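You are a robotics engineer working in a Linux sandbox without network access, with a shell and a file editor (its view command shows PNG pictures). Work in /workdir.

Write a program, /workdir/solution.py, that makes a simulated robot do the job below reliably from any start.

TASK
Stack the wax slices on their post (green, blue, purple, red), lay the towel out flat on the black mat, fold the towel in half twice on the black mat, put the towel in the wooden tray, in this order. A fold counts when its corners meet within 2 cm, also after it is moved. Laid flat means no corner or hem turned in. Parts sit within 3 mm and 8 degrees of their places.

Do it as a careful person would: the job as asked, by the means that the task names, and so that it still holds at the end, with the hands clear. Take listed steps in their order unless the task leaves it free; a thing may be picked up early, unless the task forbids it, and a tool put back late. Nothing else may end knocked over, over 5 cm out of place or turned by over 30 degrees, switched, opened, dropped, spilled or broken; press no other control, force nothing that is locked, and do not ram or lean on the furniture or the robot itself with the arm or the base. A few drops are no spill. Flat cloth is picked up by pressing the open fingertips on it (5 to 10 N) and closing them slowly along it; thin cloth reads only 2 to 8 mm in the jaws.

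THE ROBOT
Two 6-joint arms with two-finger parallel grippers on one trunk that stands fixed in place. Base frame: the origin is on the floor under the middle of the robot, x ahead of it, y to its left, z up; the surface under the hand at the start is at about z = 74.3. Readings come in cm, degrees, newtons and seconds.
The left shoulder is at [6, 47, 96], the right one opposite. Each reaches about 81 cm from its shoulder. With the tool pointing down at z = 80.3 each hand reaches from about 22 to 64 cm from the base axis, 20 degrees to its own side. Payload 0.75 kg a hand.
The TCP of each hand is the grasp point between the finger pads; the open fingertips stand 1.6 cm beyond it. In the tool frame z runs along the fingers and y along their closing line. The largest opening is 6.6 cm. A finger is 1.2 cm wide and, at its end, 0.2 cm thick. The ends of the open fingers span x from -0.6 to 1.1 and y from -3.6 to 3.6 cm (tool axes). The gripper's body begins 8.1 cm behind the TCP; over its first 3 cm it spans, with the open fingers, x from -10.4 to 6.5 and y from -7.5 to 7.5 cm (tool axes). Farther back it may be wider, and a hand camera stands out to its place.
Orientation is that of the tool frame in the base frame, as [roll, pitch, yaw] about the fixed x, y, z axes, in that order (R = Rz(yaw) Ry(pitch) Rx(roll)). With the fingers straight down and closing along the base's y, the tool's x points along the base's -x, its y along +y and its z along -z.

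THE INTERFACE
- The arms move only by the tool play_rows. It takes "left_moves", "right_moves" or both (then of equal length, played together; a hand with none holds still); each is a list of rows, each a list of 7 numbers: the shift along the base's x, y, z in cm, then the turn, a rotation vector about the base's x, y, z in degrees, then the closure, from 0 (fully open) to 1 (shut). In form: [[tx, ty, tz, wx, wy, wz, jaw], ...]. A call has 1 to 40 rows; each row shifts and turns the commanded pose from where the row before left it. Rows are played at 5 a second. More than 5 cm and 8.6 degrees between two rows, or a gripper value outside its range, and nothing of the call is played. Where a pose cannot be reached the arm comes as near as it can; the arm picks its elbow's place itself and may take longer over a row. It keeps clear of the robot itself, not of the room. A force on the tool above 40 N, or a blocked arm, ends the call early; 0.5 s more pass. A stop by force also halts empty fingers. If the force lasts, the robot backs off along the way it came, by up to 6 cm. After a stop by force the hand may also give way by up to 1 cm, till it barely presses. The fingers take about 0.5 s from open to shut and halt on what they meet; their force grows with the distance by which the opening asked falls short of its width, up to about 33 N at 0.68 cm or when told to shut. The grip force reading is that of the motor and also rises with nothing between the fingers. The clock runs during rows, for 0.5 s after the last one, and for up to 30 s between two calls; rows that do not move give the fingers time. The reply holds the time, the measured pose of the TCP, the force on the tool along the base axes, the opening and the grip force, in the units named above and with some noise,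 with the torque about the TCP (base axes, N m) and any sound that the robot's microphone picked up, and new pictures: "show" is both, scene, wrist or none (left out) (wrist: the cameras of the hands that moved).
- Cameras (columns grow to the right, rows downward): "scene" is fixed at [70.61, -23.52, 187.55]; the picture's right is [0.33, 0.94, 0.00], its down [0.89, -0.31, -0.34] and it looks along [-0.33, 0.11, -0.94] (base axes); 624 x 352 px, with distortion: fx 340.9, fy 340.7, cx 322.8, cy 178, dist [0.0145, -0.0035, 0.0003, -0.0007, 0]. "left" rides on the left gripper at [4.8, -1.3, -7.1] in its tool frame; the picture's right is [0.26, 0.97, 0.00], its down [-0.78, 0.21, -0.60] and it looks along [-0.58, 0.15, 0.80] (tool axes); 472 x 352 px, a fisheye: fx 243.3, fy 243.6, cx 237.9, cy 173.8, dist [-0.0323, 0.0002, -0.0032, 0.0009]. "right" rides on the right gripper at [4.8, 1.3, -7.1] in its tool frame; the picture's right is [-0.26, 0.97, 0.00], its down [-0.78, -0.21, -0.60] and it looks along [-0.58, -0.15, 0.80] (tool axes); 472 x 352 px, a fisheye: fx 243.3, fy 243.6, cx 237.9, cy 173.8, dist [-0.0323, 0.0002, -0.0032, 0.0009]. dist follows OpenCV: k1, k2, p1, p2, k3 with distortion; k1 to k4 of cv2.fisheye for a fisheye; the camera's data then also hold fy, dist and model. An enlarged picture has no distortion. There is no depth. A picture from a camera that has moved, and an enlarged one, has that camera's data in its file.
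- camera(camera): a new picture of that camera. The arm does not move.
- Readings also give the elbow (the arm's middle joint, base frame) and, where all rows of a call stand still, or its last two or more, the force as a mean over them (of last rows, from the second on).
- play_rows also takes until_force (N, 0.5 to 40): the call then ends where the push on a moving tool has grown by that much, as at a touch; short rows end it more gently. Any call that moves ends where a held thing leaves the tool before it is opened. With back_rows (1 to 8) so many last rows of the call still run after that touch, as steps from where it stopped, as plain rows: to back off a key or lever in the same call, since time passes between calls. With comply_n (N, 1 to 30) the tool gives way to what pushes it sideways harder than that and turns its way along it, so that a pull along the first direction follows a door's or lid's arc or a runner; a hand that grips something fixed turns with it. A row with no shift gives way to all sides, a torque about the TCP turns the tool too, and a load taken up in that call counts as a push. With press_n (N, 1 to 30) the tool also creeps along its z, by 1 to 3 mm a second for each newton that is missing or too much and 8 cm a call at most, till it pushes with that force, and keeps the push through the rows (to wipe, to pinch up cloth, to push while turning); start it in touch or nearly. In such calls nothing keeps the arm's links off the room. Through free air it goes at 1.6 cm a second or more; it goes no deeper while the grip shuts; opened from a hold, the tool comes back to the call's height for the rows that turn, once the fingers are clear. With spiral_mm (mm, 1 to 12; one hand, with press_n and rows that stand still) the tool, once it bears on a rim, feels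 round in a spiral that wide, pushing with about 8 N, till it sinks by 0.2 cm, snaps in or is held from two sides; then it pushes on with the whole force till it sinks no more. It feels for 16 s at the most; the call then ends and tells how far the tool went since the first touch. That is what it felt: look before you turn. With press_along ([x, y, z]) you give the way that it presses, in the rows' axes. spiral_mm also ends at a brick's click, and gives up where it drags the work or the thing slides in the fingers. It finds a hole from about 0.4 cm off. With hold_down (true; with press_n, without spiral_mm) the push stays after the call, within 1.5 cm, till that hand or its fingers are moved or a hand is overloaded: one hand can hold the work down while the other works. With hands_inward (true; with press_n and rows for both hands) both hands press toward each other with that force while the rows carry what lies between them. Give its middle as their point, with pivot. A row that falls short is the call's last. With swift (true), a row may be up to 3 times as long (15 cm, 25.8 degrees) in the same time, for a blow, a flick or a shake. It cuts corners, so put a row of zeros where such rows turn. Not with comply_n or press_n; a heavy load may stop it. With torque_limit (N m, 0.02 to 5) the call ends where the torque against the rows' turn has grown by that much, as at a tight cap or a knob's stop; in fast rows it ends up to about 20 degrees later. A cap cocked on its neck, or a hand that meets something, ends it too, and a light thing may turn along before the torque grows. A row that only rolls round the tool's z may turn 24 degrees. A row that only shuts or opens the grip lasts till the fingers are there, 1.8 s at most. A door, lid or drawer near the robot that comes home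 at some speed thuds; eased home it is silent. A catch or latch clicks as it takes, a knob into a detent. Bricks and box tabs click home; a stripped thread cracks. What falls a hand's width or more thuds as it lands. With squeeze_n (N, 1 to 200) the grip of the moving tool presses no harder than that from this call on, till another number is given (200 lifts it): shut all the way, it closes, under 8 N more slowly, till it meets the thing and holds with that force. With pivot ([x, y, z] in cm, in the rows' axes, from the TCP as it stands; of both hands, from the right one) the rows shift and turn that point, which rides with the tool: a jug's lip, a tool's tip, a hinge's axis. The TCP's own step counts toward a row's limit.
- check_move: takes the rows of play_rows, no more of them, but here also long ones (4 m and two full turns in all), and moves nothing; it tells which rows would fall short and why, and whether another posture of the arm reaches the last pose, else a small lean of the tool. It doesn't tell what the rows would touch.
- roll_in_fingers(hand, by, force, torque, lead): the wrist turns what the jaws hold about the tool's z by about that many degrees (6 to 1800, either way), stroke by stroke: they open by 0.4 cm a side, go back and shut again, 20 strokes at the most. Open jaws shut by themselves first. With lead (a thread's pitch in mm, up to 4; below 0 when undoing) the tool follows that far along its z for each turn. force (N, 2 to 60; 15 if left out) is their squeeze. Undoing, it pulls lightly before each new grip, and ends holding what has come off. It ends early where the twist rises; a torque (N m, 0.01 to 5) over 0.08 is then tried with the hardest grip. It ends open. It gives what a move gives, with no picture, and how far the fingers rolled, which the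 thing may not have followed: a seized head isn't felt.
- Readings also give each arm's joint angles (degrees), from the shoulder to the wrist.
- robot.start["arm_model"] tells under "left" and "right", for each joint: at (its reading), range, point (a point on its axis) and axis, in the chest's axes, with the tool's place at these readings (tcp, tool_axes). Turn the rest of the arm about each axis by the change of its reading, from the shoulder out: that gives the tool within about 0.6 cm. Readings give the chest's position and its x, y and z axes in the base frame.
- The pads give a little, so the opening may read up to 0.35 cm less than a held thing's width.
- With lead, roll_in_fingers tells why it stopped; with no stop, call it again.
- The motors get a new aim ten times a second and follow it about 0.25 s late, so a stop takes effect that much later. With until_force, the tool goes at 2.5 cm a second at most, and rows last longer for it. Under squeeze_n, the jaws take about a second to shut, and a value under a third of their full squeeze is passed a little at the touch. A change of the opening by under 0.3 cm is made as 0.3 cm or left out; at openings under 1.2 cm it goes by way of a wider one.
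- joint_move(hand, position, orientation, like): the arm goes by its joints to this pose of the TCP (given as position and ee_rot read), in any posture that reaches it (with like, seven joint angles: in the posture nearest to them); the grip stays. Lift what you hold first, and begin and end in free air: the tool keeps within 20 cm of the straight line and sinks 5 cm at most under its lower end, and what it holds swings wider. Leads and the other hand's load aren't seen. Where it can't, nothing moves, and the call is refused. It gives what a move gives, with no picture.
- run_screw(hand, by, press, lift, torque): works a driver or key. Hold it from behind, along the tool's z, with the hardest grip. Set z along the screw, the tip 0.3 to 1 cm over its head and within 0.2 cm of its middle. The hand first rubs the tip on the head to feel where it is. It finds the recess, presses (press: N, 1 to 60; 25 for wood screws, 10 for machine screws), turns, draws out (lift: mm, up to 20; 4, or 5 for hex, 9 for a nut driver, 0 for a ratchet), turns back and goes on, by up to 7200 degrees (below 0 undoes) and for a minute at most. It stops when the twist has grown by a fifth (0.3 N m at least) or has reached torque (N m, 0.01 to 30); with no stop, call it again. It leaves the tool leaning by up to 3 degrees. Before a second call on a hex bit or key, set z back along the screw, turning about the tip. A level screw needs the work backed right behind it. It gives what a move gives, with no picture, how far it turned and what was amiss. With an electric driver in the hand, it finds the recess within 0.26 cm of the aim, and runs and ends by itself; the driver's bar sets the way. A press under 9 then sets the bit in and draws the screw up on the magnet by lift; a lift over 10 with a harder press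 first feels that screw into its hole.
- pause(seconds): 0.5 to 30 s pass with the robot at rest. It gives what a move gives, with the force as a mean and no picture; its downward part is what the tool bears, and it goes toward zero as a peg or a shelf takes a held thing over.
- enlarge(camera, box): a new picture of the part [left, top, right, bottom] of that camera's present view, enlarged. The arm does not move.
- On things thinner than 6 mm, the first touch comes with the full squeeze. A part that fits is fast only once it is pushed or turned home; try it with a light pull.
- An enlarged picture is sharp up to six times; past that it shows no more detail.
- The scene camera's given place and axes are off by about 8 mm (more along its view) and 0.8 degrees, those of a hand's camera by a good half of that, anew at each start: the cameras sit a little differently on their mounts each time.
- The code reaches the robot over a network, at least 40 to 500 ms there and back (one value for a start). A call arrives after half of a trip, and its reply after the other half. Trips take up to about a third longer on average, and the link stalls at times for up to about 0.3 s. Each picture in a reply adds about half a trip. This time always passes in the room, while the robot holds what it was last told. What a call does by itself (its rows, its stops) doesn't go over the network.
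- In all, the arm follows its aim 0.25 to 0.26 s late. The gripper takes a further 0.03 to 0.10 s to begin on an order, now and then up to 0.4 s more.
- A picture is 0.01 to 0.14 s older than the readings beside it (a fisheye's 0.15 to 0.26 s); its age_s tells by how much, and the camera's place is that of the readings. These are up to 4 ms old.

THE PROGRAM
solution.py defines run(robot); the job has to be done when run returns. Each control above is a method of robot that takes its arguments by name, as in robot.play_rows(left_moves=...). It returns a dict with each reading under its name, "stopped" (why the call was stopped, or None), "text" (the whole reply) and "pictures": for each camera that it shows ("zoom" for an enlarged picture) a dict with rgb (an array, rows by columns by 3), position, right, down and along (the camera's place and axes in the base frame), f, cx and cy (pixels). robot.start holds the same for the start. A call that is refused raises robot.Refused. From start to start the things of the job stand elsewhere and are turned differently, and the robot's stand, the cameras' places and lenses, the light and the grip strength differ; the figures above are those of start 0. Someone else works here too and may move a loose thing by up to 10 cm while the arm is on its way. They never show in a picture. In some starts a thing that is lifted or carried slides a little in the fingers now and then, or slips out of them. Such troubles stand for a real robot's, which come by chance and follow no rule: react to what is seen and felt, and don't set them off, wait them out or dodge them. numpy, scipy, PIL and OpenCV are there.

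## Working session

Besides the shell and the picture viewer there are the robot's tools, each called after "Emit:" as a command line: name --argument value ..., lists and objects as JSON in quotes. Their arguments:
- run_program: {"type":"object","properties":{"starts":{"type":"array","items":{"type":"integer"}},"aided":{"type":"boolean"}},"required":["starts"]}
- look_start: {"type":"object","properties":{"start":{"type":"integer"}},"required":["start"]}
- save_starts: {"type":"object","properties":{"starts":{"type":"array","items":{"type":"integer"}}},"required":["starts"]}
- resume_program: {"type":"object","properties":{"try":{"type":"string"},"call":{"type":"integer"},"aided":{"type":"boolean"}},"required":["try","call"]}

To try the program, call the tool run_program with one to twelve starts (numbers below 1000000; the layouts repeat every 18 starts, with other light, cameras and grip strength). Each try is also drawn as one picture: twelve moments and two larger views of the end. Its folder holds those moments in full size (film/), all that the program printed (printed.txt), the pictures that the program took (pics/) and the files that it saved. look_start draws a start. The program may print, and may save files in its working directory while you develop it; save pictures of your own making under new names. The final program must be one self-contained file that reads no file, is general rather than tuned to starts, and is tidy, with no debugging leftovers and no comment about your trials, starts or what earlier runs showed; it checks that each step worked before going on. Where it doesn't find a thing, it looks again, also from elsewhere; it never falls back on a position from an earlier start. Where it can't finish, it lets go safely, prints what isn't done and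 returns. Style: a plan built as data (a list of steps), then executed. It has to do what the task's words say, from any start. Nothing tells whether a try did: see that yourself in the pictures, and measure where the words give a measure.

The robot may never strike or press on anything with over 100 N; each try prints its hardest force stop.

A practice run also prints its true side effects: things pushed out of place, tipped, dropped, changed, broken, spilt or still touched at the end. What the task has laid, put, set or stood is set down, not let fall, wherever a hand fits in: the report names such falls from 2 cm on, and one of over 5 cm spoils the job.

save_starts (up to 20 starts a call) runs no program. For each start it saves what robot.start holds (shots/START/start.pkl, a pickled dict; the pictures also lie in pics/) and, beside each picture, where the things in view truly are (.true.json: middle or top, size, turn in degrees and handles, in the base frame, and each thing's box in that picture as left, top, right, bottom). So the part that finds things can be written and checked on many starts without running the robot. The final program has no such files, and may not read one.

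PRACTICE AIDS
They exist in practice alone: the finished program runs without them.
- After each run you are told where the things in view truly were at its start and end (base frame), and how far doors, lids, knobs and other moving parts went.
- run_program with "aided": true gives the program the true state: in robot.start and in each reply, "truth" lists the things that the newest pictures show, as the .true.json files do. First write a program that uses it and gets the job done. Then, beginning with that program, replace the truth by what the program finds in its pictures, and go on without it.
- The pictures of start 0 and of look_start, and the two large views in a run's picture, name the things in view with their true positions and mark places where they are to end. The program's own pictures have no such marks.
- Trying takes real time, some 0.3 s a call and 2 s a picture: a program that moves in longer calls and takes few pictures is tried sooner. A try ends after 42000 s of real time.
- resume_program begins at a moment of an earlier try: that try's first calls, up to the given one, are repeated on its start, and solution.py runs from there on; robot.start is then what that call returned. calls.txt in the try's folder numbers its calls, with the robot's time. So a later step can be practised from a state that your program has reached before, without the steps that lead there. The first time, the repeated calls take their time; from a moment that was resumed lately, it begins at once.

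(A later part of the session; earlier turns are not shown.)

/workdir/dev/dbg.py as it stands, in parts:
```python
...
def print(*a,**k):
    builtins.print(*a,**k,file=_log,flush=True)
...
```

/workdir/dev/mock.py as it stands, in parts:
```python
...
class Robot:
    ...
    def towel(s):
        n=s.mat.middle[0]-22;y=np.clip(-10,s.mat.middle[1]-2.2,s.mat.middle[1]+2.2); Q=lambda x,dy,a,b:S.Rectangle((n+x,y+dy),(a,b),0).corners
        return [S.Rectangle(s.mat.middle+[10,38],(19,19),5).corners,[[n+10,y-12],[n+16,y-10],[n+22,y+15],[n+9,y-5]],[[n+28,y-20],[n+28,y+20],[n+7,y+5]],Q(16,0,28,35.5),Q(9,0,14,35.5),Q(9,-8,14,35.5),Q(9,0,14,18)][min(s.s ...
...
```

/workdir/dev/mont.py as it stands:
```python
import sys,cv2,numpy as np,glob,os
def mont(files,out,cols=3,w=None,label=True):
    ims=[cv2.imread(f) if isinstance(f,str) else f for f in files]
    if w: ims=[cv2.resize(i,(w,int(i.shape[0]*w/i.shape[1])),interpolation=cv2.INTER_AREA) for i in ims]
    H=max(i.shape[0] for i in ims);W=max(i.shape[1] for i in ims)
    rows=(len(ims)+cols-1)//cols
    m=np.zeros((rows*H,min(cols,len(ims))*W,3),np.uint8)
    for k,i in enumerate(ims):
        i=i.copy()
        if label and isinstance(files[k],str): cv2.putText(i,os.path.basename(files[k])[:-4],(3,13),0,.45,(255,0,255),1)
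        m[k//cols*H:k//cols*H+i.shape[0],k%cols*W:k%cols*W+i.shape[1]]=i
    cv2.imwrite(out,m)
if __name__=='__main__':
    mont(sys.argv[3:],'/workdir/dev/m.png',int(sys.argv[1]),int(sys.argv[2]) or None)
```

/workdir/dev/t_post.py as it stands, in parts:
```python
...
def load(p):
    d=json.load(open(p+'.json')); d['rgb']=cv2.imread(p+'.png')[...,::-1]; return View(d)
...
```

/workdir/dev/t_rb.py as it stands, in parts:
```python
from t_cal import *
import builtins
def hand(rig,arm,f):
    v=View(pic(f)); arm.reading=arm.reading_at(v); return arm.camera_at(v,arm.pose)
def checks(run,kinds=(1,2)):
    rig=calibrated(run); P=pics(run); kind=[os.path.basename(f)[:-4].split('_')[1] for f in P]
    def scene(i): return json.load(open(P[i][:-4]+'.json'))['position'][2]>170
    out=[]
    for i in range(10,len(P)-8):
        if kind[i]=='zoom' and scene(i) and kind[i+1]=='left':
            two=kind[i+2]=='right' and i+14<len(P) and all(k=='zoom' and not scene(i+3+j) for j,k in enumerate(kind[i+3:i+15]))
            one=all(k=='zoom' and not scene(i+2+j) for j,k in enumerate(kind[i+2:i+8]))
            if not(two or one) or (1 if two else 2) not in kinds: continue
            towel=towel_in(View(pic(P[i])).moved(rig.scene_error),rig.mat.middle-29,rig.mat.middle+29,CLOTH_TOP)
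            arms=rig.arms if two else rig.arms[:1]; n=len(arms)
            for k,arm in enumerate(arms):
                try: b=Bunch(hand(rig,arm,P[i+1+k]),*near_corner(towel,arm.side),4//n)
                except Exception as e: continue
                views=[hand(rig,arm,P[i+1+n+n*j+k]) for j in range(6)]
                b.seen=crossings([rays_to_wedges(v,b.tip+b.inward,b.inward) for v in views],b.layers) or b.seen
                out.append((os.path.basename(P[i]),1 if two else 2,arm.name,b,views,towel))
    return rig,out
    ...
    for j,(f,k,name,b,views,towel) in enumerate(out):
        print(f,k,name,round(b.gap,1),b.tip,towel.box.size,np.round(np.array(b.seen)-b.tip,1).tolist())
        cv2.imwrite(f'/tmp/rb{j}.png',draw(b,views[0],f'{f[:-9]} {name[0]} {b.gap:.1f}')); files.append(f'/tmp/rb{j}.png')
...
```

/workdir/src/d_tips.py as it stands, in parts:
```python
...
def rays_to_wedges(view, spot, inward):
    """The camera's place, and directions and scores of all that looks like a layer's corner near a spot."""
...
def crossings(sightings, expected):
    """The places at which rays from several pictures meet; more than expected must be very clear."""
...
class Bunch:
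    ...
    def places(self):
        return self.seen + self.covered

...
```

View /workdir/dev/m.png

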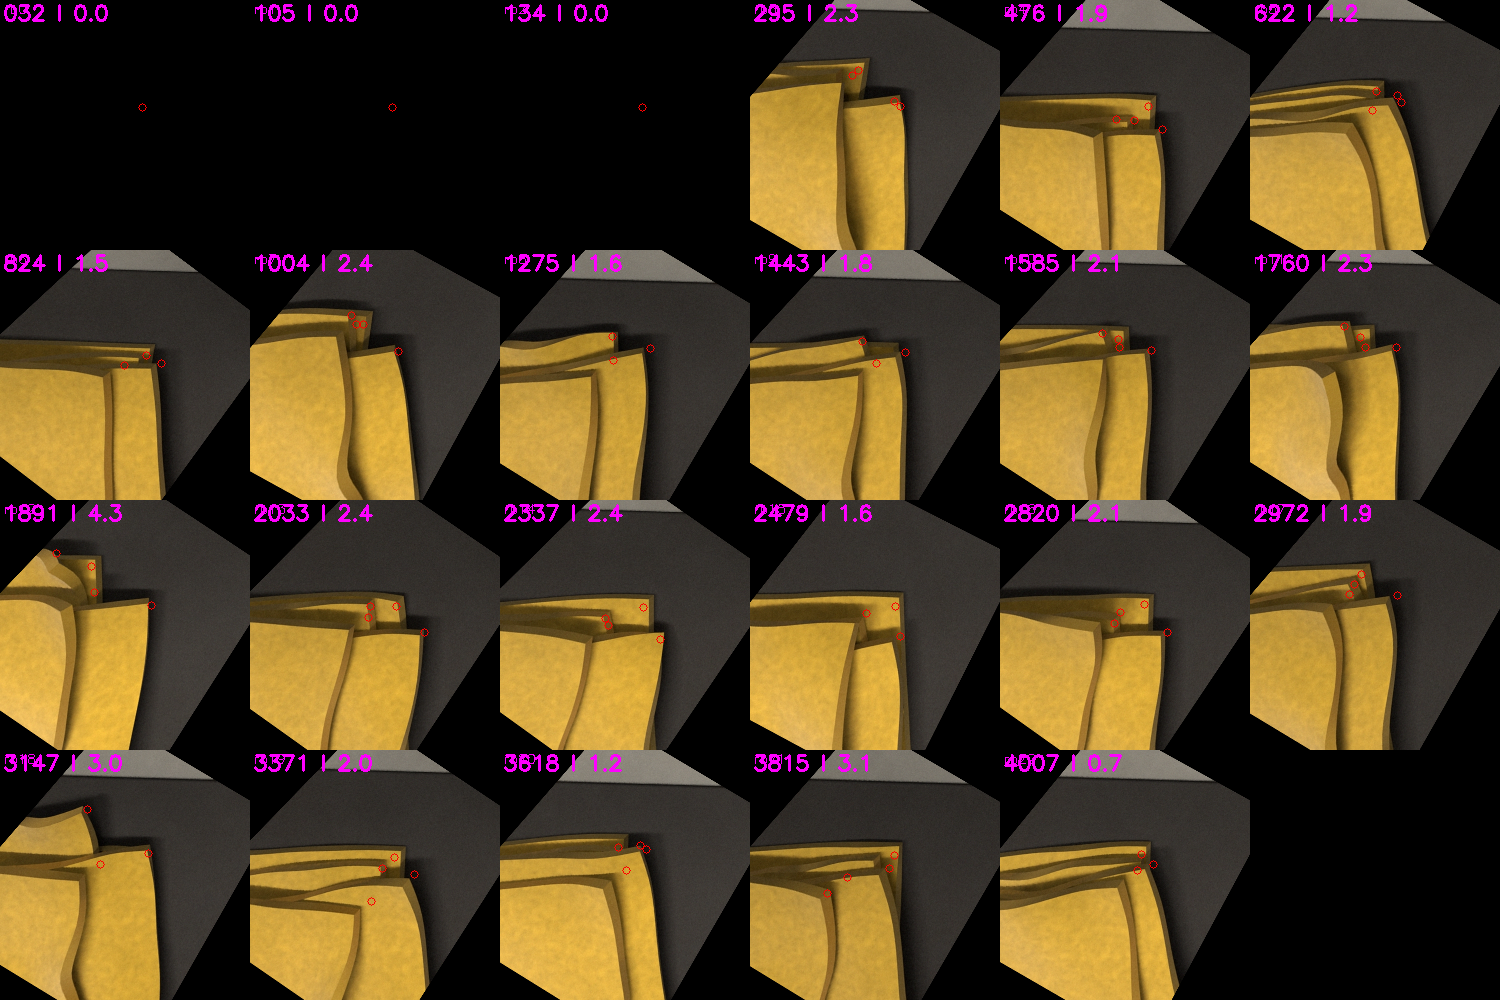

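```bash
cd /workdir/dev; python3 - <<'EOF'
s=open('t_rb.py').read()
s=s.replace("from t_cal import *","""from t_cal import *
import lib,inspect
_src=open('/workdir/src/d_tips.py').read(); _src=_src[_src.index('def crossings'):_src.index('class Bunch')]
exec(_src.replace('def crossings','def crossings3').replace('found.append(places[best, :2])','found.append(places[best])').replace('places[best, :2] - place)','places[best, :2] - place[:2])'))""")
s=s.replace("b.seen=crossings([rays_to_wedges(v,b.tip+b.inward,b.inward) for v in views],b.layers) or b.seen",
"b.xyz=sorted(crossings3([rays_to_wedges(v,b.tip+b.inward,b.inward) for v in views],b.layers),key=lambda p:p[2])\n                if not b.xyz: continue\n                b.seen=[p[:2] for p in b.xyz]")
s=s.replace("b.tip,towel.box.size,np.round(np.array(b.seen)-b.tip,1).tolist())","b.xyz[0],np.round(np.array(b.xyz)[1:]-b.xyz[0],1).tolist())")
open('t_rb.py','w').write(s)
EOF
(python3 -W ignore t_rb.py 121 12 | grep -v "^[A-Z]" > /tmp/o121; cp m.png m121.png); python3 -W ignore t_rb.py 128 12 | grep -v "^[A-Z]"; cat /tmp/o121
```

```text
128 True mat [53.87 -5.6 ] -1.9 
 left cam [-0.33  0.31  0.43] joints [ 0.47 -0.22 -0.14 -2.03 -1.76 -0.41] 
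 right cam [-0.49 -0.53  0.13] joints [-1.39 -0.47  0.02  2.21  1.32  1.94]
239_zoom.png 1 left 0.6 [34.59 11.45 75.14] [[-0.1, -0.6, 1.0]]
239_zoom.png 1 right 1.3 [ 34.52 -24.7   74.73] [[0.5, 1.2, 0.7]]
295_zoom.png 2 left 2.3 [34.01  6.92 74.9 ] [[1.2, 1.4, 0.2], [1.4, 1.7, 0.5], [0.2, -0.2, 1.2]]
422_zoom.png 1 left 0.7 [35.31  9.71 75.41] [[0.7, 0.2, 0.6]]
422_zoom.png 1 right 1.3 [ 35.69 -26.06  74.6 ] [[0.5, 1.2, 1.1]]
476_zoom.png 2 left 1.9 [34.6   5.39 75.22] [[0.6, -0.6, 0.6], [0.9, 0.5, 0.7], [0.5, -1.3, 1.9]]
568_zoom.png 1 left 0.4 [34.58 10.17 74.64] [[0.2, 0.4, 1.1]]
568_zoom.png 1 right 1.3 [ 37.22 -25.41  74.89] [[-0.5, 1.2, 1.0]]
622_zoom.png 2 left 1.2 [34.43  6.06 74.73] [[0.4, 1.0, 1.3], [0.2, 0.8, 1.5], [0.8, -0.1, 2.7]]
771_zoom.png 1 left 0.7 [35.51  9.93 74.95] [[0.1, -0.7, 1.1]]
771_zoom.png 1 right 1.0 [ 35.35 -25.57  74.69] [[-0.5, 0.9, 0.8]]
824_zoom.png 2 left 1.5 [35.04  6.09 74.74] [[0.3, 0.6, 1.5], [0.4, -0.9, 2.0]]
952_zoom.png 1 left 0.9 [35.57 10.61 74.67] [[-0.7, -0.6, 1.5]]
952_zoom.png 1 right 1.5 [ 35.57 -25.33  74.83] [[0.5, 1.4, 0.4]]
1004_zoom.png 2 left 2.4 [35.05  6.46 74.56] [[-0.3, -0.5, 1.0], [1.1, 1.4, 1.1], [0.0, -0.3, 2.1]]
1187_zoom.png 1 left 0.0 [33.77 10.52 75.01] []
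1187_zoom.png 1 right 1.8 [ 36.27 -25.74  75.16] [[-1.0, 1.6, 0.8]]
1222_zoom.png 1 left 0.0 [33.72  9.84 75.25] []
1222_zoom.png 1 right 0.9 [ 36.14 -25.93  74.71] [[-0.8, 0.4, 0.4]]
1275_zoom.png 2 left 1.6 [33.81  5.76 75.31] [[0.5, 1.5, 0.6], [1.0, 0.0, 1.6]]
1391_zoom.png 1 left 1.0 [34.67 11.5  74.85] [[-0.6, -0.8, 1.1]]
1391_zoom.png 1 right 0.9 [ 36.34 -24.32  75.09] [[-0.4, 0.8, 0.2]]
1443_zoom.png 2 left 1.8 [34.07  4.41 75.51] [[0.5, 1.7, 0.6], [0.9, 0.6, 1.1]]
1533_zoom.png 1 left 0.7 [34.82 10.2  74.22] [[-0.6, -0.2, 1.3]]
1533_zoom.png 1 right 1.1 [ 36.24 -25.31  74.91] [[0.2, 0.2, 0.3], [0.1, 1.1, 1.7]]
1585_zoom.png 2 left 2.1 [34.67  5.17 74.52] [[-0.2, -0.6, 0.9], [0.4, 1.3, 1.4], [0.3, 0.1, 2.1]]
1707_zoom.png 1 left 0.8 [34.55  9.31 75.03] [[-0.4, -0.7, 1.1]]
1707_zoom.png 1 right 0.8 [ 36.15 -26.03  74.55] [[-0.4, 0.7, 0.9]]
1760_zoom.png 2 left 2.3 [34.56  5.31 74.42] [[-0.4, -0.7, 1.0], [0.4, 1.4, 1.4], [0.4, 0.2, 3.0]]
1838_zoom.png 1 left 1.1 [35.27  9.81 74.68] [[-0.8, -0.7, 1.2]]
1838_zoom.png 1 right 1.2 [ 35.6  -26.09  74.84] [[0.3, 1.2, 0.4]]
1891_zoom.png 2 left 4.3 [34.93  5.69 75.01] [[-0.5, -1.4, 0.5], [1.6, 2.4, 0.6], [1.0, 0.1, 2.5]]
1980_zoom.png 1 left 0.7 [36.61  9.92 74.7 ] [[-0.3, -0.6, 0.8]]
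1980_zoom.png 1 right 1.1 [ 36.16 -25.79  74.81] [[0.5, 1.0, 0.7]]
2033_zoom.png 2 left 2.4 [36.31  4.02 75.27] [[-0.0, -1.0, 0.4], [1.1, 1.1, 0.6], [0.4, -1.1, 1.4]]
2200_zoom.png 1 left 0.0 [35.04  9.94 75.81] []
2200_zoom.png 1 right 2.2 [ 34.83 -24.1   75.04] [[0.9, -2.0, 0.1]]
2284_zoom.png 1 left 0.8 [35.49 10.65 75.03] [[0.5, -0.6, 0.6]]
2284_zoom.png 1 right 0.9 [ 35.67 -25.25  74.7 ] [[0.5, 0.7, 1.6]]
2337_zoom.png 2 left 2.4 [35.51  4.6  74.83] [[1.3, 0.7, 0.1], [0.4, -1.5, 0.7], [0.7, -1.4, 2.1]]
2426_zoom.png 1 left 0.0 [35.39  9.92 76.1 ] []
2426_zoom.png 1 right 0.8 [ 38.66 -25.91  75.  ] [[0.4, 0.7, 0.7]]
2479_zoom.png 2 left 1.6 [36.15  4.02 74.92] [[1.2, 0.2, 1.1], [0.3, -1.1, 1.4]]
2768_zoom.png 1 left 0.9 [35.24 10.12 74.84] [[0.2, -0.8, 0.9]]
2768_zoom.png 1 right 0.9 [ 35.14 -25.88  74.68] [[0.4, 0.8, 0.9]]
2820_zoom.png 2 left 2.1 [34.94  5.19 74.99] [[0.7, -1.2, 0.5], [1.1, 0.9, 0.8], [0.3, -1.0, 2.3]]
2920_zoom.png 1 left 0.0 [35.29 10.09 75.91] []
2920_zoom.png 1 right 1.3 [ 37.98 -25.65  74.73] [[-0.4, 1.3, 0.5]]
2972_zoom.png 2 left 1.9 [35.18  3.62 75.18] [[0.4, -0.3, 0.5], [0.8, 1.4, 1.1], [0.8, -0.5, 2.0]]
3094_zoom.png 1 left 1.2 [34.65  9.42 74.97] [[-0.7, -0.9, 2.7]]
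3094_zoom.png 1 right 1.3 [ 34.85 -26.04  74.77] [[-0.2, 1.2, 0.7]]
3147_zoom.png 2 left 3.0 [34.54  7.68 75.52] [[-1.8, -2.5, 0.3], [0.5, -1.9, 1.3]]
3319_zoom.png 1 left 0.5 [34.95  8.33 74.9 ] [[0.2, -0.4, 0.6]]
3319_zoom.png 1 right 0.8 [ 35.94 -26.96  74.33] [[-0.4, 0.7, 1.0]]
3371_zoom.png 2 left 2.0 [35.08  5.29 74.86] [[0.4, -0.5, 0.6], [0.7, 0.8, 1.5], [1.7, -0.9, 1.8]]
3566_zoom.png 1 left 0.4 [34.37 10.15 74.75] [[0.2, 0.3, 1.2]]
3566_zoom.png 1 right 1.9 [ 35.81 -25.64  74.87] [[-1.0, 1.6, 0.5]]
3618_zoom.png 2 left 1.2 [34.11  6.01 74.51] [[-0.1, 0.9, 1.1], [0.1, 1.1, 1.4], [0.9, 0.3, 2.6]]
3763_zoom.png 1 left 0.6 [34.63  9.6  75.01] [[0.5, 0.4, 0.7]]
3763_zoom.png 1 right 1.2 [ 37.36 -26.23  74.74] [[0.1, 1.2, 0.4]]
3815_zoom.png 2 left 3.1 [34.49  5.8  74.9 ] [[1.5, -2.7, 0.4], [0.5, -0.2, 1.3], [0.9, -1.9, 2.3]]
3955_zoom.png 1 left 0.4 [34.82 10.13 74.58] [[0.3, 0.2, 1.4]]
3955_zoom.png 1 right 1.5 [ 36.68 -25.48  74.61] [[-0.3, 1.4, 1.0]]
4007_zoom.png 2 left 0.7 [34.54  5.97 74.59] [[0.4, 0.5, 1.4], [0.6, -0.2, 2.4]]
121 True mat [48.91  0.29] 0.1 
 left cam [ 0.29 -0.2  -0.24] joints [ 0.35 -0.4   0.06 -0.15 -0.2   2.34] 
 right cam [-0.28  0.01 -0.14] joints [-1.65 -0.6   0.    4.51 -0.62 -2.64]
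241_zoom.png 1 left 0.3 [30.31 15.65 74.96] [[0.3, -0.0, 1.2]]
241_zoom.png 1 right 1.6 [ 30.62 -20.12  74.97] [[-0.2, 1.6, 0.6]]
278_zoom.png 1 left 0.4 [30.29 15.66 74.97] [[0.4, -0.1, 1.1]]
278_zoom.png 1 right 0.8 [ 30.78 -20.09  74.96] [[0.3, 0.8, 0.6]]
315_zoom.png 1 left 0.8 [30.34 15.62 74.84] [[0.4, -0.7, 1.2]]
315_zoom.png 1 right 0.5 [ 30.96 -20.02  74.55] [[0.3, -0.4, 1.1]]
370_zoom.png 2 left 2.4 [30.53  8.77 74.85] [[0.0, -0.6, 1.1], [-0.2, -2.3, 2.0]]
476_zoom.png 1 left 1.7 [31.8  16.92 74.1 ] [[1.4, 1.0, 1.6]]
476_zoom.png 1 right 1.6 [ 30.17 -18.85  74.71] [[0.1, 1.6, 1.7]]
512_zoom.png 1 left 1.5 [31.58 17.17 75.3 ] [[0.3, -1.5, 0.4]]
512_zoom.png 1 right 0.3 [ 31.16 -18.73  74.52] [[-0.3, -0.0, 1.2]]
566_zoom.png 2 left 1.5 [31.46  8.6  75.11] [[0.5, -0.7, 0.8], [1.2, 0.2, 0.9], [0.6, -1.2, 1.4]]
734_zoom.png 1 left 2.5 [33.55 15.51 74.84] [[-0.3, -2.5, 0.7]]
734_zoom.png 1 right 2.1 [ 30.79 -20.43  74.92] [[-1.2, 1.8, 0.2]]
887_zoom.png 1 left 0.0 [29.37 16.13 75.65] []
887_zoom.png 1 right 1.7 [ 30.04 -20.25  75.06] [[-0.9, 1.5, 0.4]]
1019_zoom.png 1 left 0.0 [29.55 15.91 75.48] []
1019_zoom.png 1 right 2.1 [ 30.78 -20.48  74.77] [[-0.5, 2.0, 0.8]]
1146_zoom.png 1 left 1.6 [30.47 15.79 74.87] [[1.5, 0.5, 0.8]]
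1146_zoom.png 1 right 1.3 [ 32.06 -20.05  74.51] [[-0.7, 1.1, 0.9]]
1199_zoom.png 2 left 1.0 [30.53  7.71 74.88] [[-0.0, 0.3, 1.9], [0.3, -0.6, 2.4]]
1345_zoom.png 1 left 0.0 [30.8  16.6  75.44] []
1345_zoom.png 1 right 1.4 [ 29.26 -19.43  74.84] [[-0.5, 1.3, 0.5]]
1398_zoom.png 2 left 1.3 [30.37  8.3  75.6 ] [[0.9, 0.9, 0.6], [0.9, 0.0, 1.4]]
1540_zoom.png 1 left 0.7 [31.08 16.56 74.57] [[0.3, 0.6, 1.2]]
1540_zoom.png 1 right 1.2 [ 30.87 -19.08  74.83] [[0.3, 1.2, 1.6]]
1592_zoom.png 2 left 2.2 [30.6   7.31 75.01] [[1.0, 1.9, 1.0], [0.9, -0.1, 2.3]]
1764_zoom.png 1 left 0.3 [30.86 16.95 74.97] [[0.1, -0.3, 0.6]]
1764_zoom.png 1 right 0.8 [ 30.64 -18.89  74.74] [[-0.5, 0.6, 1.1]]
1816_zoom.png 2 left 2.3 [30.62  8.86 74.95] [[0.5, -1.9, 2.3], [0.8, -2.1, 2.4]]
1976_zoom.png 1 left 0.5 [31.07 16.9  75.04] [[0.5, 0.1, 0.9]]
1976_zoom.png 1 right 1.3 [ 30.94 -18.87  75.09] [[0.0, 1.3, 0.4]]
2028_zoom.png 2 left 1.9 [30.93  7.98 74.86] [[1.1, 1.6, 0.9], [0.5, -0.1, 1.6]]
2121_zoom.png 1 left 3.0 [30.94 13.3  75.71] [[2.5, 1.7, 1.2]]
2121_zoom.png 1 right 1.6 [ 29.84 -19.57  74.88] [[0.0, 1.6, 0.6]]
2239_zoom.png 1 left 0.6 [31.24 13.42 75.09] [[0.2, 0.6, 1.1]]
2239_zoom.png 1 right 1.6 [ 30.25 -20.31  74.81] [[0.1, 1.6, 0.9]]
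2274_zoom.png 1 left 0.6 [31.21 13.43 75.11] [[0.2, 0.5, 1.1]]
2274_zoom.png 1 right 0.8 [ 30.34 -20.36  74.92] [[0.5, 0.7, 0.5]]
2310_zoom.png 1 left 0.7 [31.28 13.4  75.  ] [[0.2, 0.6, 1.3]]
2310_zoom.png 1 right 0.4 [ 31.17 -20.34  74.9 ] [[0.2, 0.4, 0.6]]
2362_zoom.png 2 left 1.8 [30.72  7.19 75.1 ] [[0.4, 0.3, 0.2], [1.1, 0.3, 1.7], [0.3, -1.2, 2.3]]
2517_zoom.png 1 left 0.0 [30.05 16.53 75.85] []
2517_zoom.png 1 right 1.7 [ 30.47 -18.66  75.17] [[0.6, 1.6, 0.8]]
2570_zoom.png 2 left 3.9 [30.54  8.05 74.58] [[1.1, 2.2, 0.9], [0.0, -0.4, 1.0], [-0.7, -1.3, 2.8]]
2854_zoom.png 1 left 4.0 [29.62 14.7  75.3 ] [[0.2, 0.4, 0.0], [2.2, -2.4, 0.8], [2.2, 1.6, 1.7]]
2854_zoom.png 1 right 1.5 [ 29.75 -18.55  74.51] [[-0.9, 1.1, 0.9]]
3024_zoom.png 1 left 1.7 [30.8  18.11 74.79] [[-1.2, -1.2, 2.3]]
3024_zoom.png 1 right 2.3 [ 29.52 -16.21  74.88] [[1.9, -1.4, 0.0]]
3178_zoom.png 1 left 2.4 [30.61 13.99 74.69] [[-0.6, -0.6, 1.1], [1.2, 1.0, 2.7]]
3178_zoom.png 1 right 1.4 [ 30.6  -19.58  75.19] [[-0.2, 1.3, 0.3]]
3470_zoom.png 1 left 2.0 [29.54 15.54 74.83] [[1.9, 0.7, 0.9]]
3470_zoom.png 1 right 2.1 [ 31.56 -18.51  75.41] [[-0.8, 1.9, 1.1]]
3685_zoom.png 1 left 1.4 [29.97 16.22 74.85] [[0.3, -1.3, 0.8]]
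3685_zoom.png 1 right 1.5 [ 30.33 -18.01  74.78] [[0.2, -0.4, 0.4], [0.9, 0.9, 1.6]]
3720_zoom.png 1 left 2.0 [29.99 16.24 74.87] [[0.6, -1.9, 0.7]]
3720_zoom.png 1 right 0.3 [ 31.93 -18.31  77.1 ] [[0.1, 0.2, 0.3]]
3802_zoom.png 1 left 0.5 [30.04 15.41 74.58] [[0.4, 0.4, 1.3]]
3802_zoom.png 1 right 1.4 [ 32.28 -19.12  75.71] [[-0.4, 1.4, 0.5]]
3854_zoom.png 2 left 4.1 [30.54  7.95 75.05] [[0.5, 1.4, 0.9], [0.9, -2.7, 1.8], [1.8, -0.9, 2.0]]
```

View /workdir/dev/m121.png

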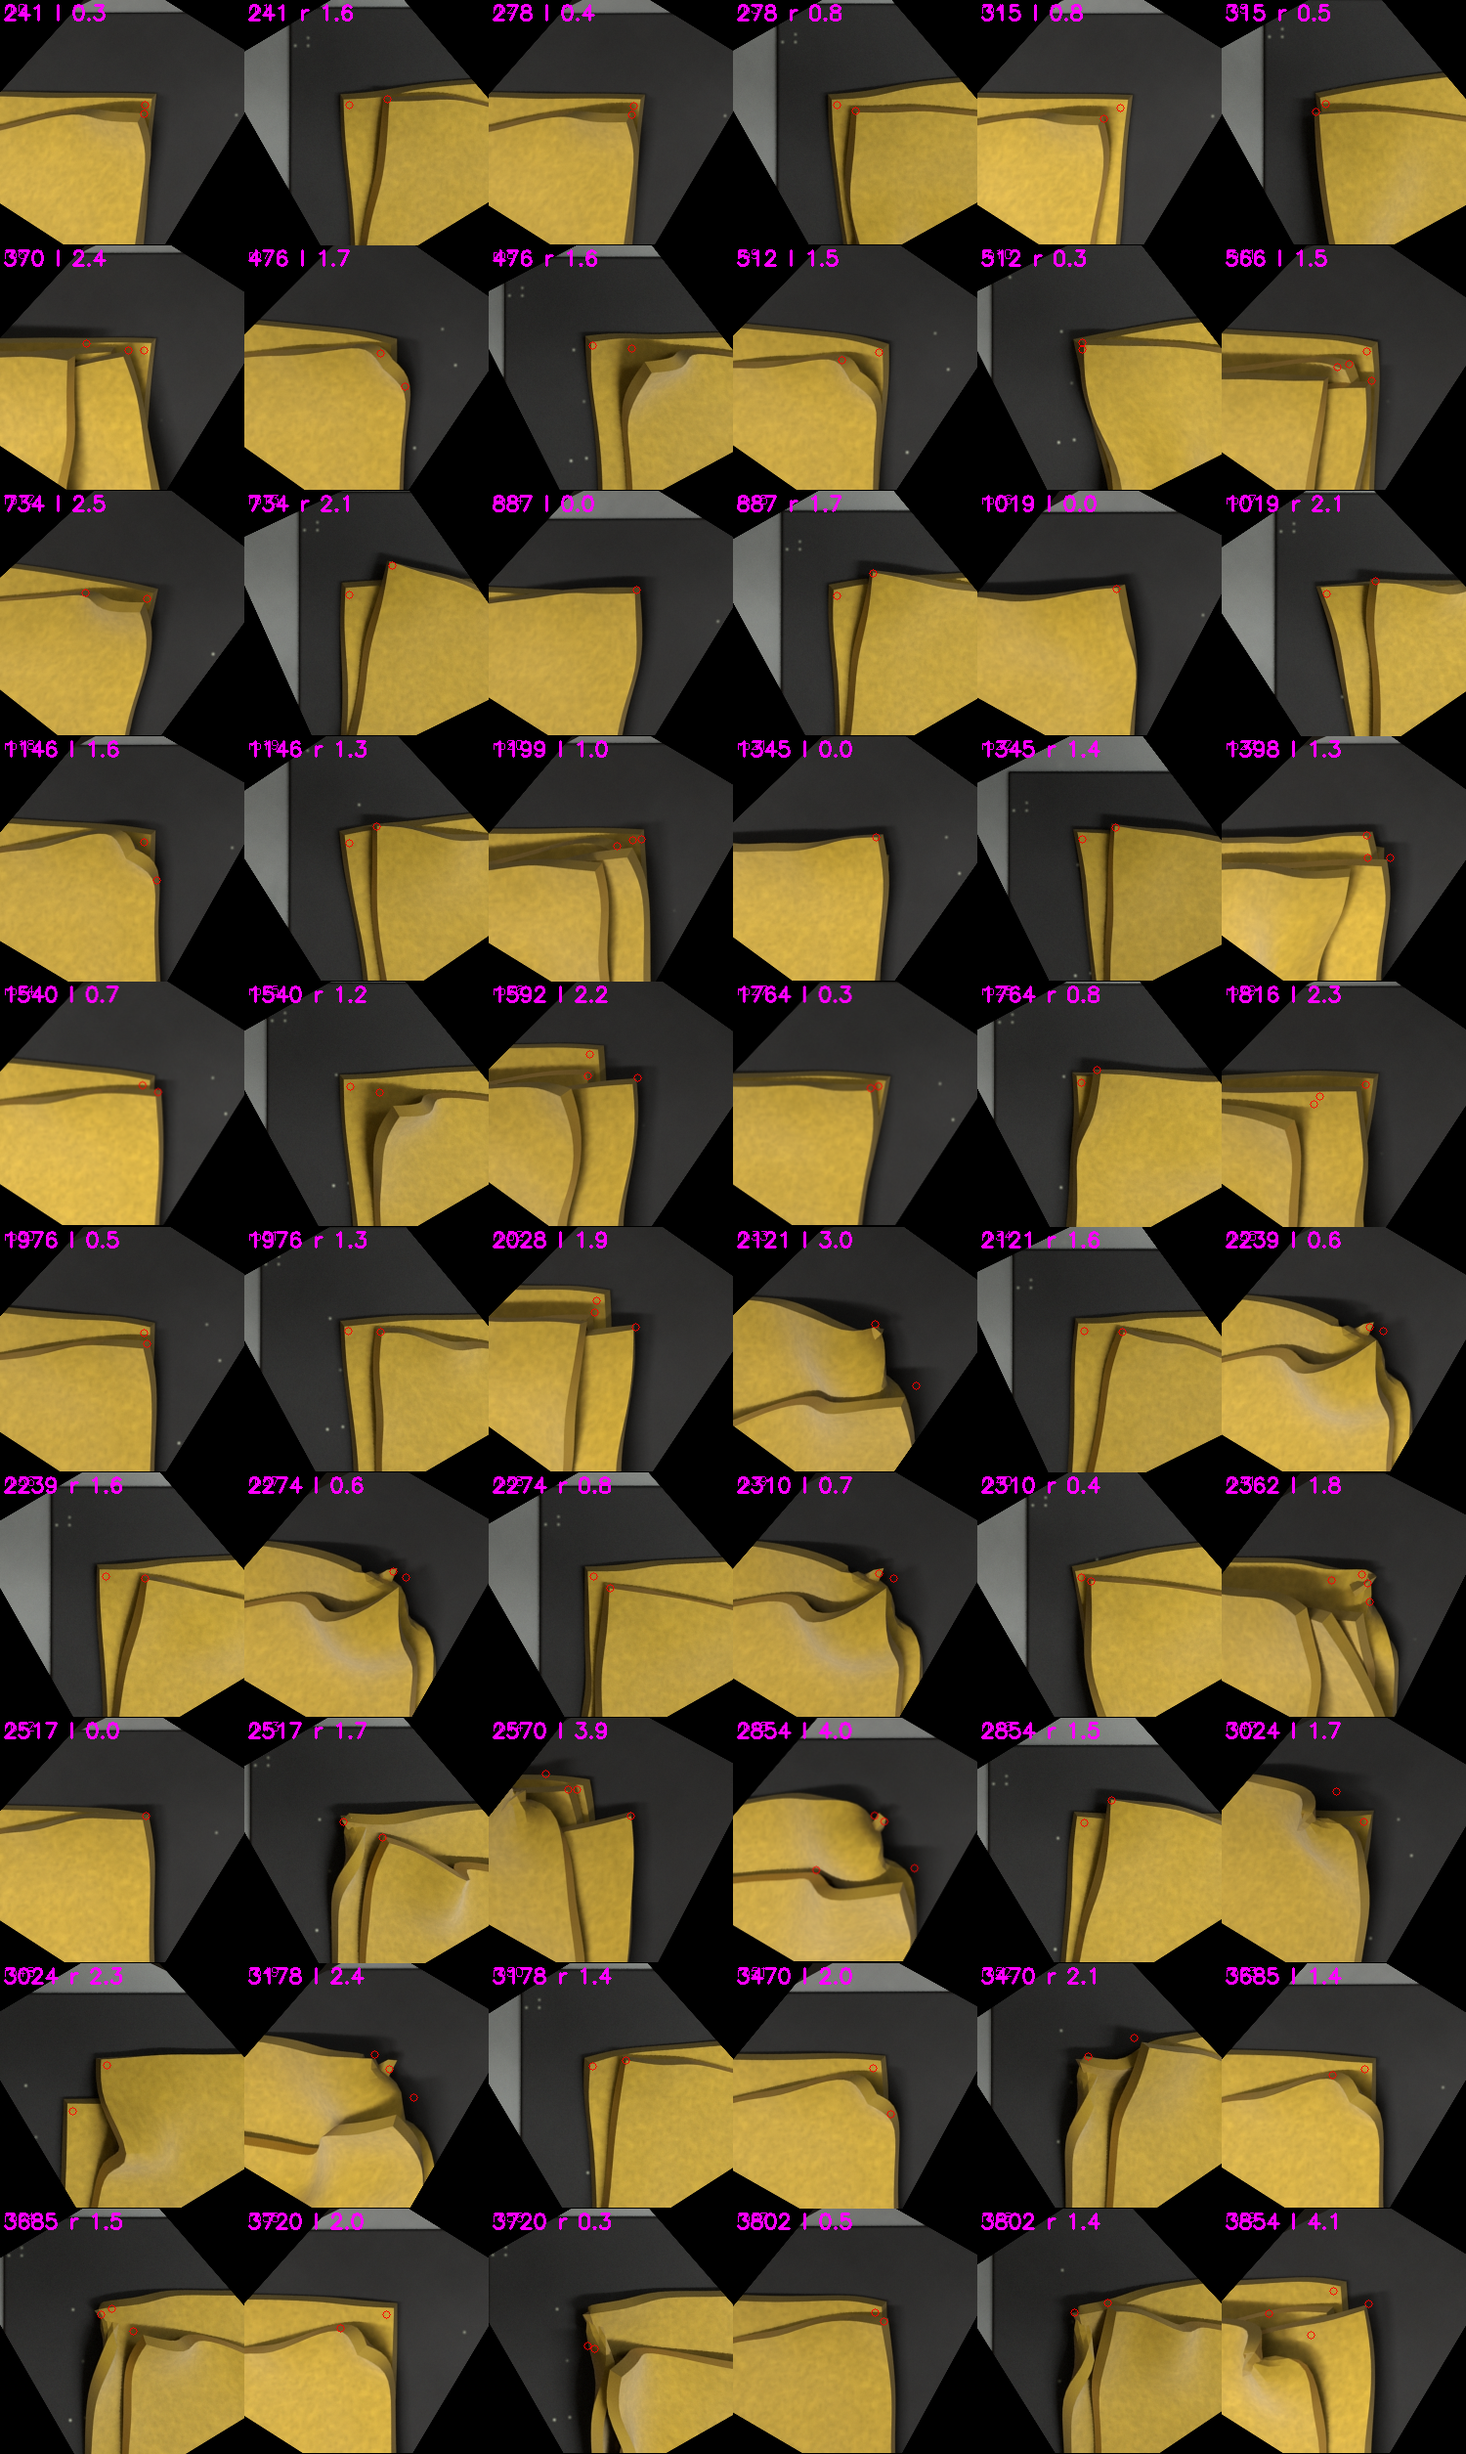

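```bash
cd /workdir/dev; cat > t_all.py <<'EOF'
from t_rb import *
res={}
for n in sys.argv[2:]:
    run=glob.glob(f'/workdir/runs/*_start{n}')[-1]
    rig,out=checks(run)
    res[int(n)]=[(int(f.split('_')[0]),k,name,np.array(b.xyz),b.tip,b.inward) for f,k,name,b,views,towel in out]
pickle.dump(res,open(sys.argv[1],'wb'))
EOF
ls /workdir/shots | tr '\n' ' '
(python3 -W ignore t_all.py all_a.pkl 108 109 111 112 113 114 116 117 118 119 120 121 > /tmp/a.log 2>&1 &) ; python3 -W ignore t_all.py all_b.pkl 122 123 124 125 126 127 128 129 130 131 > /tmp/b.log 2>&1; sleep 20; tail -3 /tmp/a.log /tmp/b.log; ls -la all_?.pkl
```

```text
0 1 10 108 109 11 110 111 112 113 114 115 116 117 118 119 12 120 121 122 123 124 125 126 127 128 129 13 130 131 14 15 16 17 2 200 201 202 203 204 205 206 207 208 209 210 211 212 213 214 215 216 217 218 219 220 221 222 223 224 225 226 227 228 229 230 231 232 233 234 235 236 237 238 239 3 4 5 6 7 8 9 -rw-r--r-- 1 agent agent 23481 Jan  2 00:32 all_a.pkl
-rw-r--r-- 1 agent agent 28189 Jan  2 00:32 all_b.pkltail: option used in invalid context -- 3
```

```bash
cd /workdir/dev; cat > t_all2.py <<'EOF'
import pickle,numpy as np
np.set_printoptions(precision=1,suppress=True,linewidth=200)
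R={**pickle.load(open('all_a.pkl','rb')),**pickle.load(open('all_b.pkl','rb'))}
A={'l':[],'r':[],'t':[],'i':[]}
for n,L in R.items():
    l=[];r=[];t=[];inn=[];last=-999
    for f,k,name,xyz,tip,inw in L:
        if k==1:
            fresh=f-last>60 or f==last and fresh
            last=f
            if fresh and len(xyz)==2: (l if name=='left' else r).append((xyz[1]-xyz[0])[:2])
        elif len(xyz)>=3:
            t.append((xyz[-1]-xyz[0])[:2])
            o=xyz[1:-1]; inn.append((o[o[:,1].argmax()]-xyz[0])[:2])
    for k,v in zip('lrti',(l,r,t,inn)): A[k]+=[(n,*x) for x in v]
    print(n,*[f'{k}({len(v)}) {np.median(v,0)}' for k,v in zip('lrti',(l,r,t,inn)) if v])
for k,v in A.items():
    v=np.array(v)
    for name,m in (('all',v[:,0]>0),('others',~np.isin(v[:,0],(121,128)))):
        print(k,name,m.sum(),np.median(v[m,1:],0).round(2).tolist(),(1.48*np.median(abs(v[m,1:]-np.median(v[m,1:],0)),0)).round(2).tolist())
EOF
python3 t_all2.py
```

```text
108 l(3) [ 0.  -0.7] r(3) [0.2 0.1] t(2) [ 0.9 -0.4] i(2) [0.8 1.1]
109 l(1) [-0.9 -0.9] r(2) [0.  1.4] t(2) [-0.3 -1.2] i(2) [ 0.3 -0. ]
111 l(2) [-0.1 -0.5] r(3) [-0.5  1.8] t(2) [ 0.7 -0.7] i(2) [-0.2  0.6]
112 l(1) [0.3 0.7] r(1) [0.2 1.5] t(1) [-0.  -0.3] i(1) [0.4 0.4]
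113 l(1) [0.3 0.5] r(3) [-0.3  1.5] t(3) [0.5 0.3] i(3) [0.3 0.9]
114 r(1) [-0.2  1.3] t(1) [ 0.2 -0.6] i(1) [0.3 0.6]
116 l(1) [0.2 0.3] r(2) [-0.8  1.3] t(1) [ 0.1 -0.3] i(1) [0.5 0.3]
117 l(2) [1.2 0.2] r(1) [-0.2  1.4] t(1) [ 1.2 -0.6] i(1) [1.  0.5]
118 l(1) [0.6 0.8] r(1) [-0.2  1.2] t(1) [ 0.7 -0.8] i(1) [-0.2  0.2]
119 l(2) [-0.2 -0.4] r(3) [-0.3  1.7] t(2) [1.2 0.1] i(2) [1.2 1.6]
120 l(1) [ 0.2 -0.2] r(1) [-0.8  1.2]
121 l(13) [0.3 0.4] r(18) [-0.3  1.4] t(10) [ 0.6 -1.1] i(10) [1.  0.6]
122 l(2) [0.5 0.1] r(4) [0.1 1.5] t(3) [0.8 0. ] i(3) [0.6 0.7]
123 r(1) [-0.8  1.3]
124 r(2) [-1.2  1.4]
125 r(1) [-1.2  1. ] t(1) [0.  0.4] i(1) [-0.2  0.8]
126 r(1) [-1.   1.5] t(1) [ 0.4 -1.2] i(1) [-0.6 -0.3]
127 l(1) [0.1 0.9] r(2) [-0.8  1.7] t(1) [0.5 0.3] i(1) [0.1 1.1]
128 l(17) [ 0.1 -0.6] r(20) [-0.1  1.2] t(20) [ 0.6 -0.4] i(20) [0.6 1.1]
129 l(5) [ 0.3 -0.2] r(6) [-0.3  1.1] t(3) [0.2 0.7] i(3) [0.6 2.5]
130 l(2) [0.4 0.2] r(3) [-0.8  1.5] t(2) [ 0.7 -0. ] i(2) [0.5 1.1]
131 l(4) [0.1 0.4] r(7) [-0.1  1.5] t(4) [ 0.8 -0.7] i(4) [0. 0.]
l all 59 [0.21, -0.2] [0.43, 0.7]
l others 29 [0.22, 0.01] [0.4, 0.67]
r all 86 [-0.32, 1.37] [0.66, 0.34]
r others 48 [-0.36, 1.41] [0.6, 0.31]
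t all 61 [0.54, -0.29] [0.51, 0.83]
t others 31 [0.54, -0.27] [0.64, 0.72]
i all 61 [0.48, 0.78] [0.68, 0.69]
i others 31 [0.33, 0.74] [0.65, 0.61]
```

```bash
cd /workdir/dev; ls ../runs | cut -d_ -f1 | uniq -c | tail -12; cat t_s.py; cat t_gp.py
```

```text
     12 012
     12 013
     10 014
     12 015
     12 016
     12 017
     12 018
     12 019
     12 020
     12 021
     12 022
     12 027
from lib import *
import re
f=lambda v:'%4.1f %4.1f'%tuple(v[:2])
for r in runs(sys.argv[1]):
    s=r.split('start')[-1]; gaps=[]; out=''; fresh=False
    for l in open(r+'/log.txt'):
        if l.startswith('GAP'): gaps.append(l.split()[2])
        elif l.startswith('LAID'): out+='\n'+s+' '
        elif l.startswith('DID'):
            fresh='True' in l
            if not fresh: out+=' FAIL-'+l.split()[-2]
        elif l.startswith('CHECK'): ok='ok' if 'True' in l else 'NO'; g=' '.join(gaps); gaps=[]
        elif l.startswith('OFFSETS') and fresh:
            n=nums(l); fresh=False
            if 'once' in l: out+=f'{f(n)}, {f(n[3:])} [{length(n[:2]):.1f} {length(n[3:5]):.1f}|{g}] {ok}'
            else: out+=f' || {f(n)}, {f(n[3:6]+n[6:9])}, {f(n[6:])} [{n[9]}|{g}] {ok}'
        elif re.match('[a-z]|Not',l): out+=' <'+l.strip()[:40]+'>'
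    print(out.strip('\n'))
from lib import *
import re,ast
rows=[]
for b in sys.argv[1:]:
  for r in runs(b):
    s=r.split('/')[-1]; fresh=False
    for l in open(r+'/log.txt'):
        if l.startswith('STEP'): B=G=None
        elif l.startswith('BUNCH'): B=ast.literal_eval(l[l.index('[['):])
        elif l.startswith('GAP'): G=float(l.split()[2])
        elif l.startswith('DID'): fresh='True' in l
        elif l.startswith('OFFSETS') and fresh:
            fresh=False
            if 'once' not in l and G is not None:
                n=nums(l); P=np.array([[0,0],n[:2],n[3:5]+n[6:8],n[6:8]]); t=max(length(p-q) for p in P for q in P)
                U=[]
                for p in B:
                    if all(length(np.subtract(p,q))>.25 for q in U): U.append(p)
                own=max(length(np.subtract(p,q)) for p in U for q in U)
                if G<2.3 or t<2: rows.append((len(U),G,own,t,'tray' in l,s))
for x in sorted(rows): print('%d meas %.2f own %.2f true %.2f %s %s'%x, '  <<<' if x[3]-x[1]>.2 else '')
```

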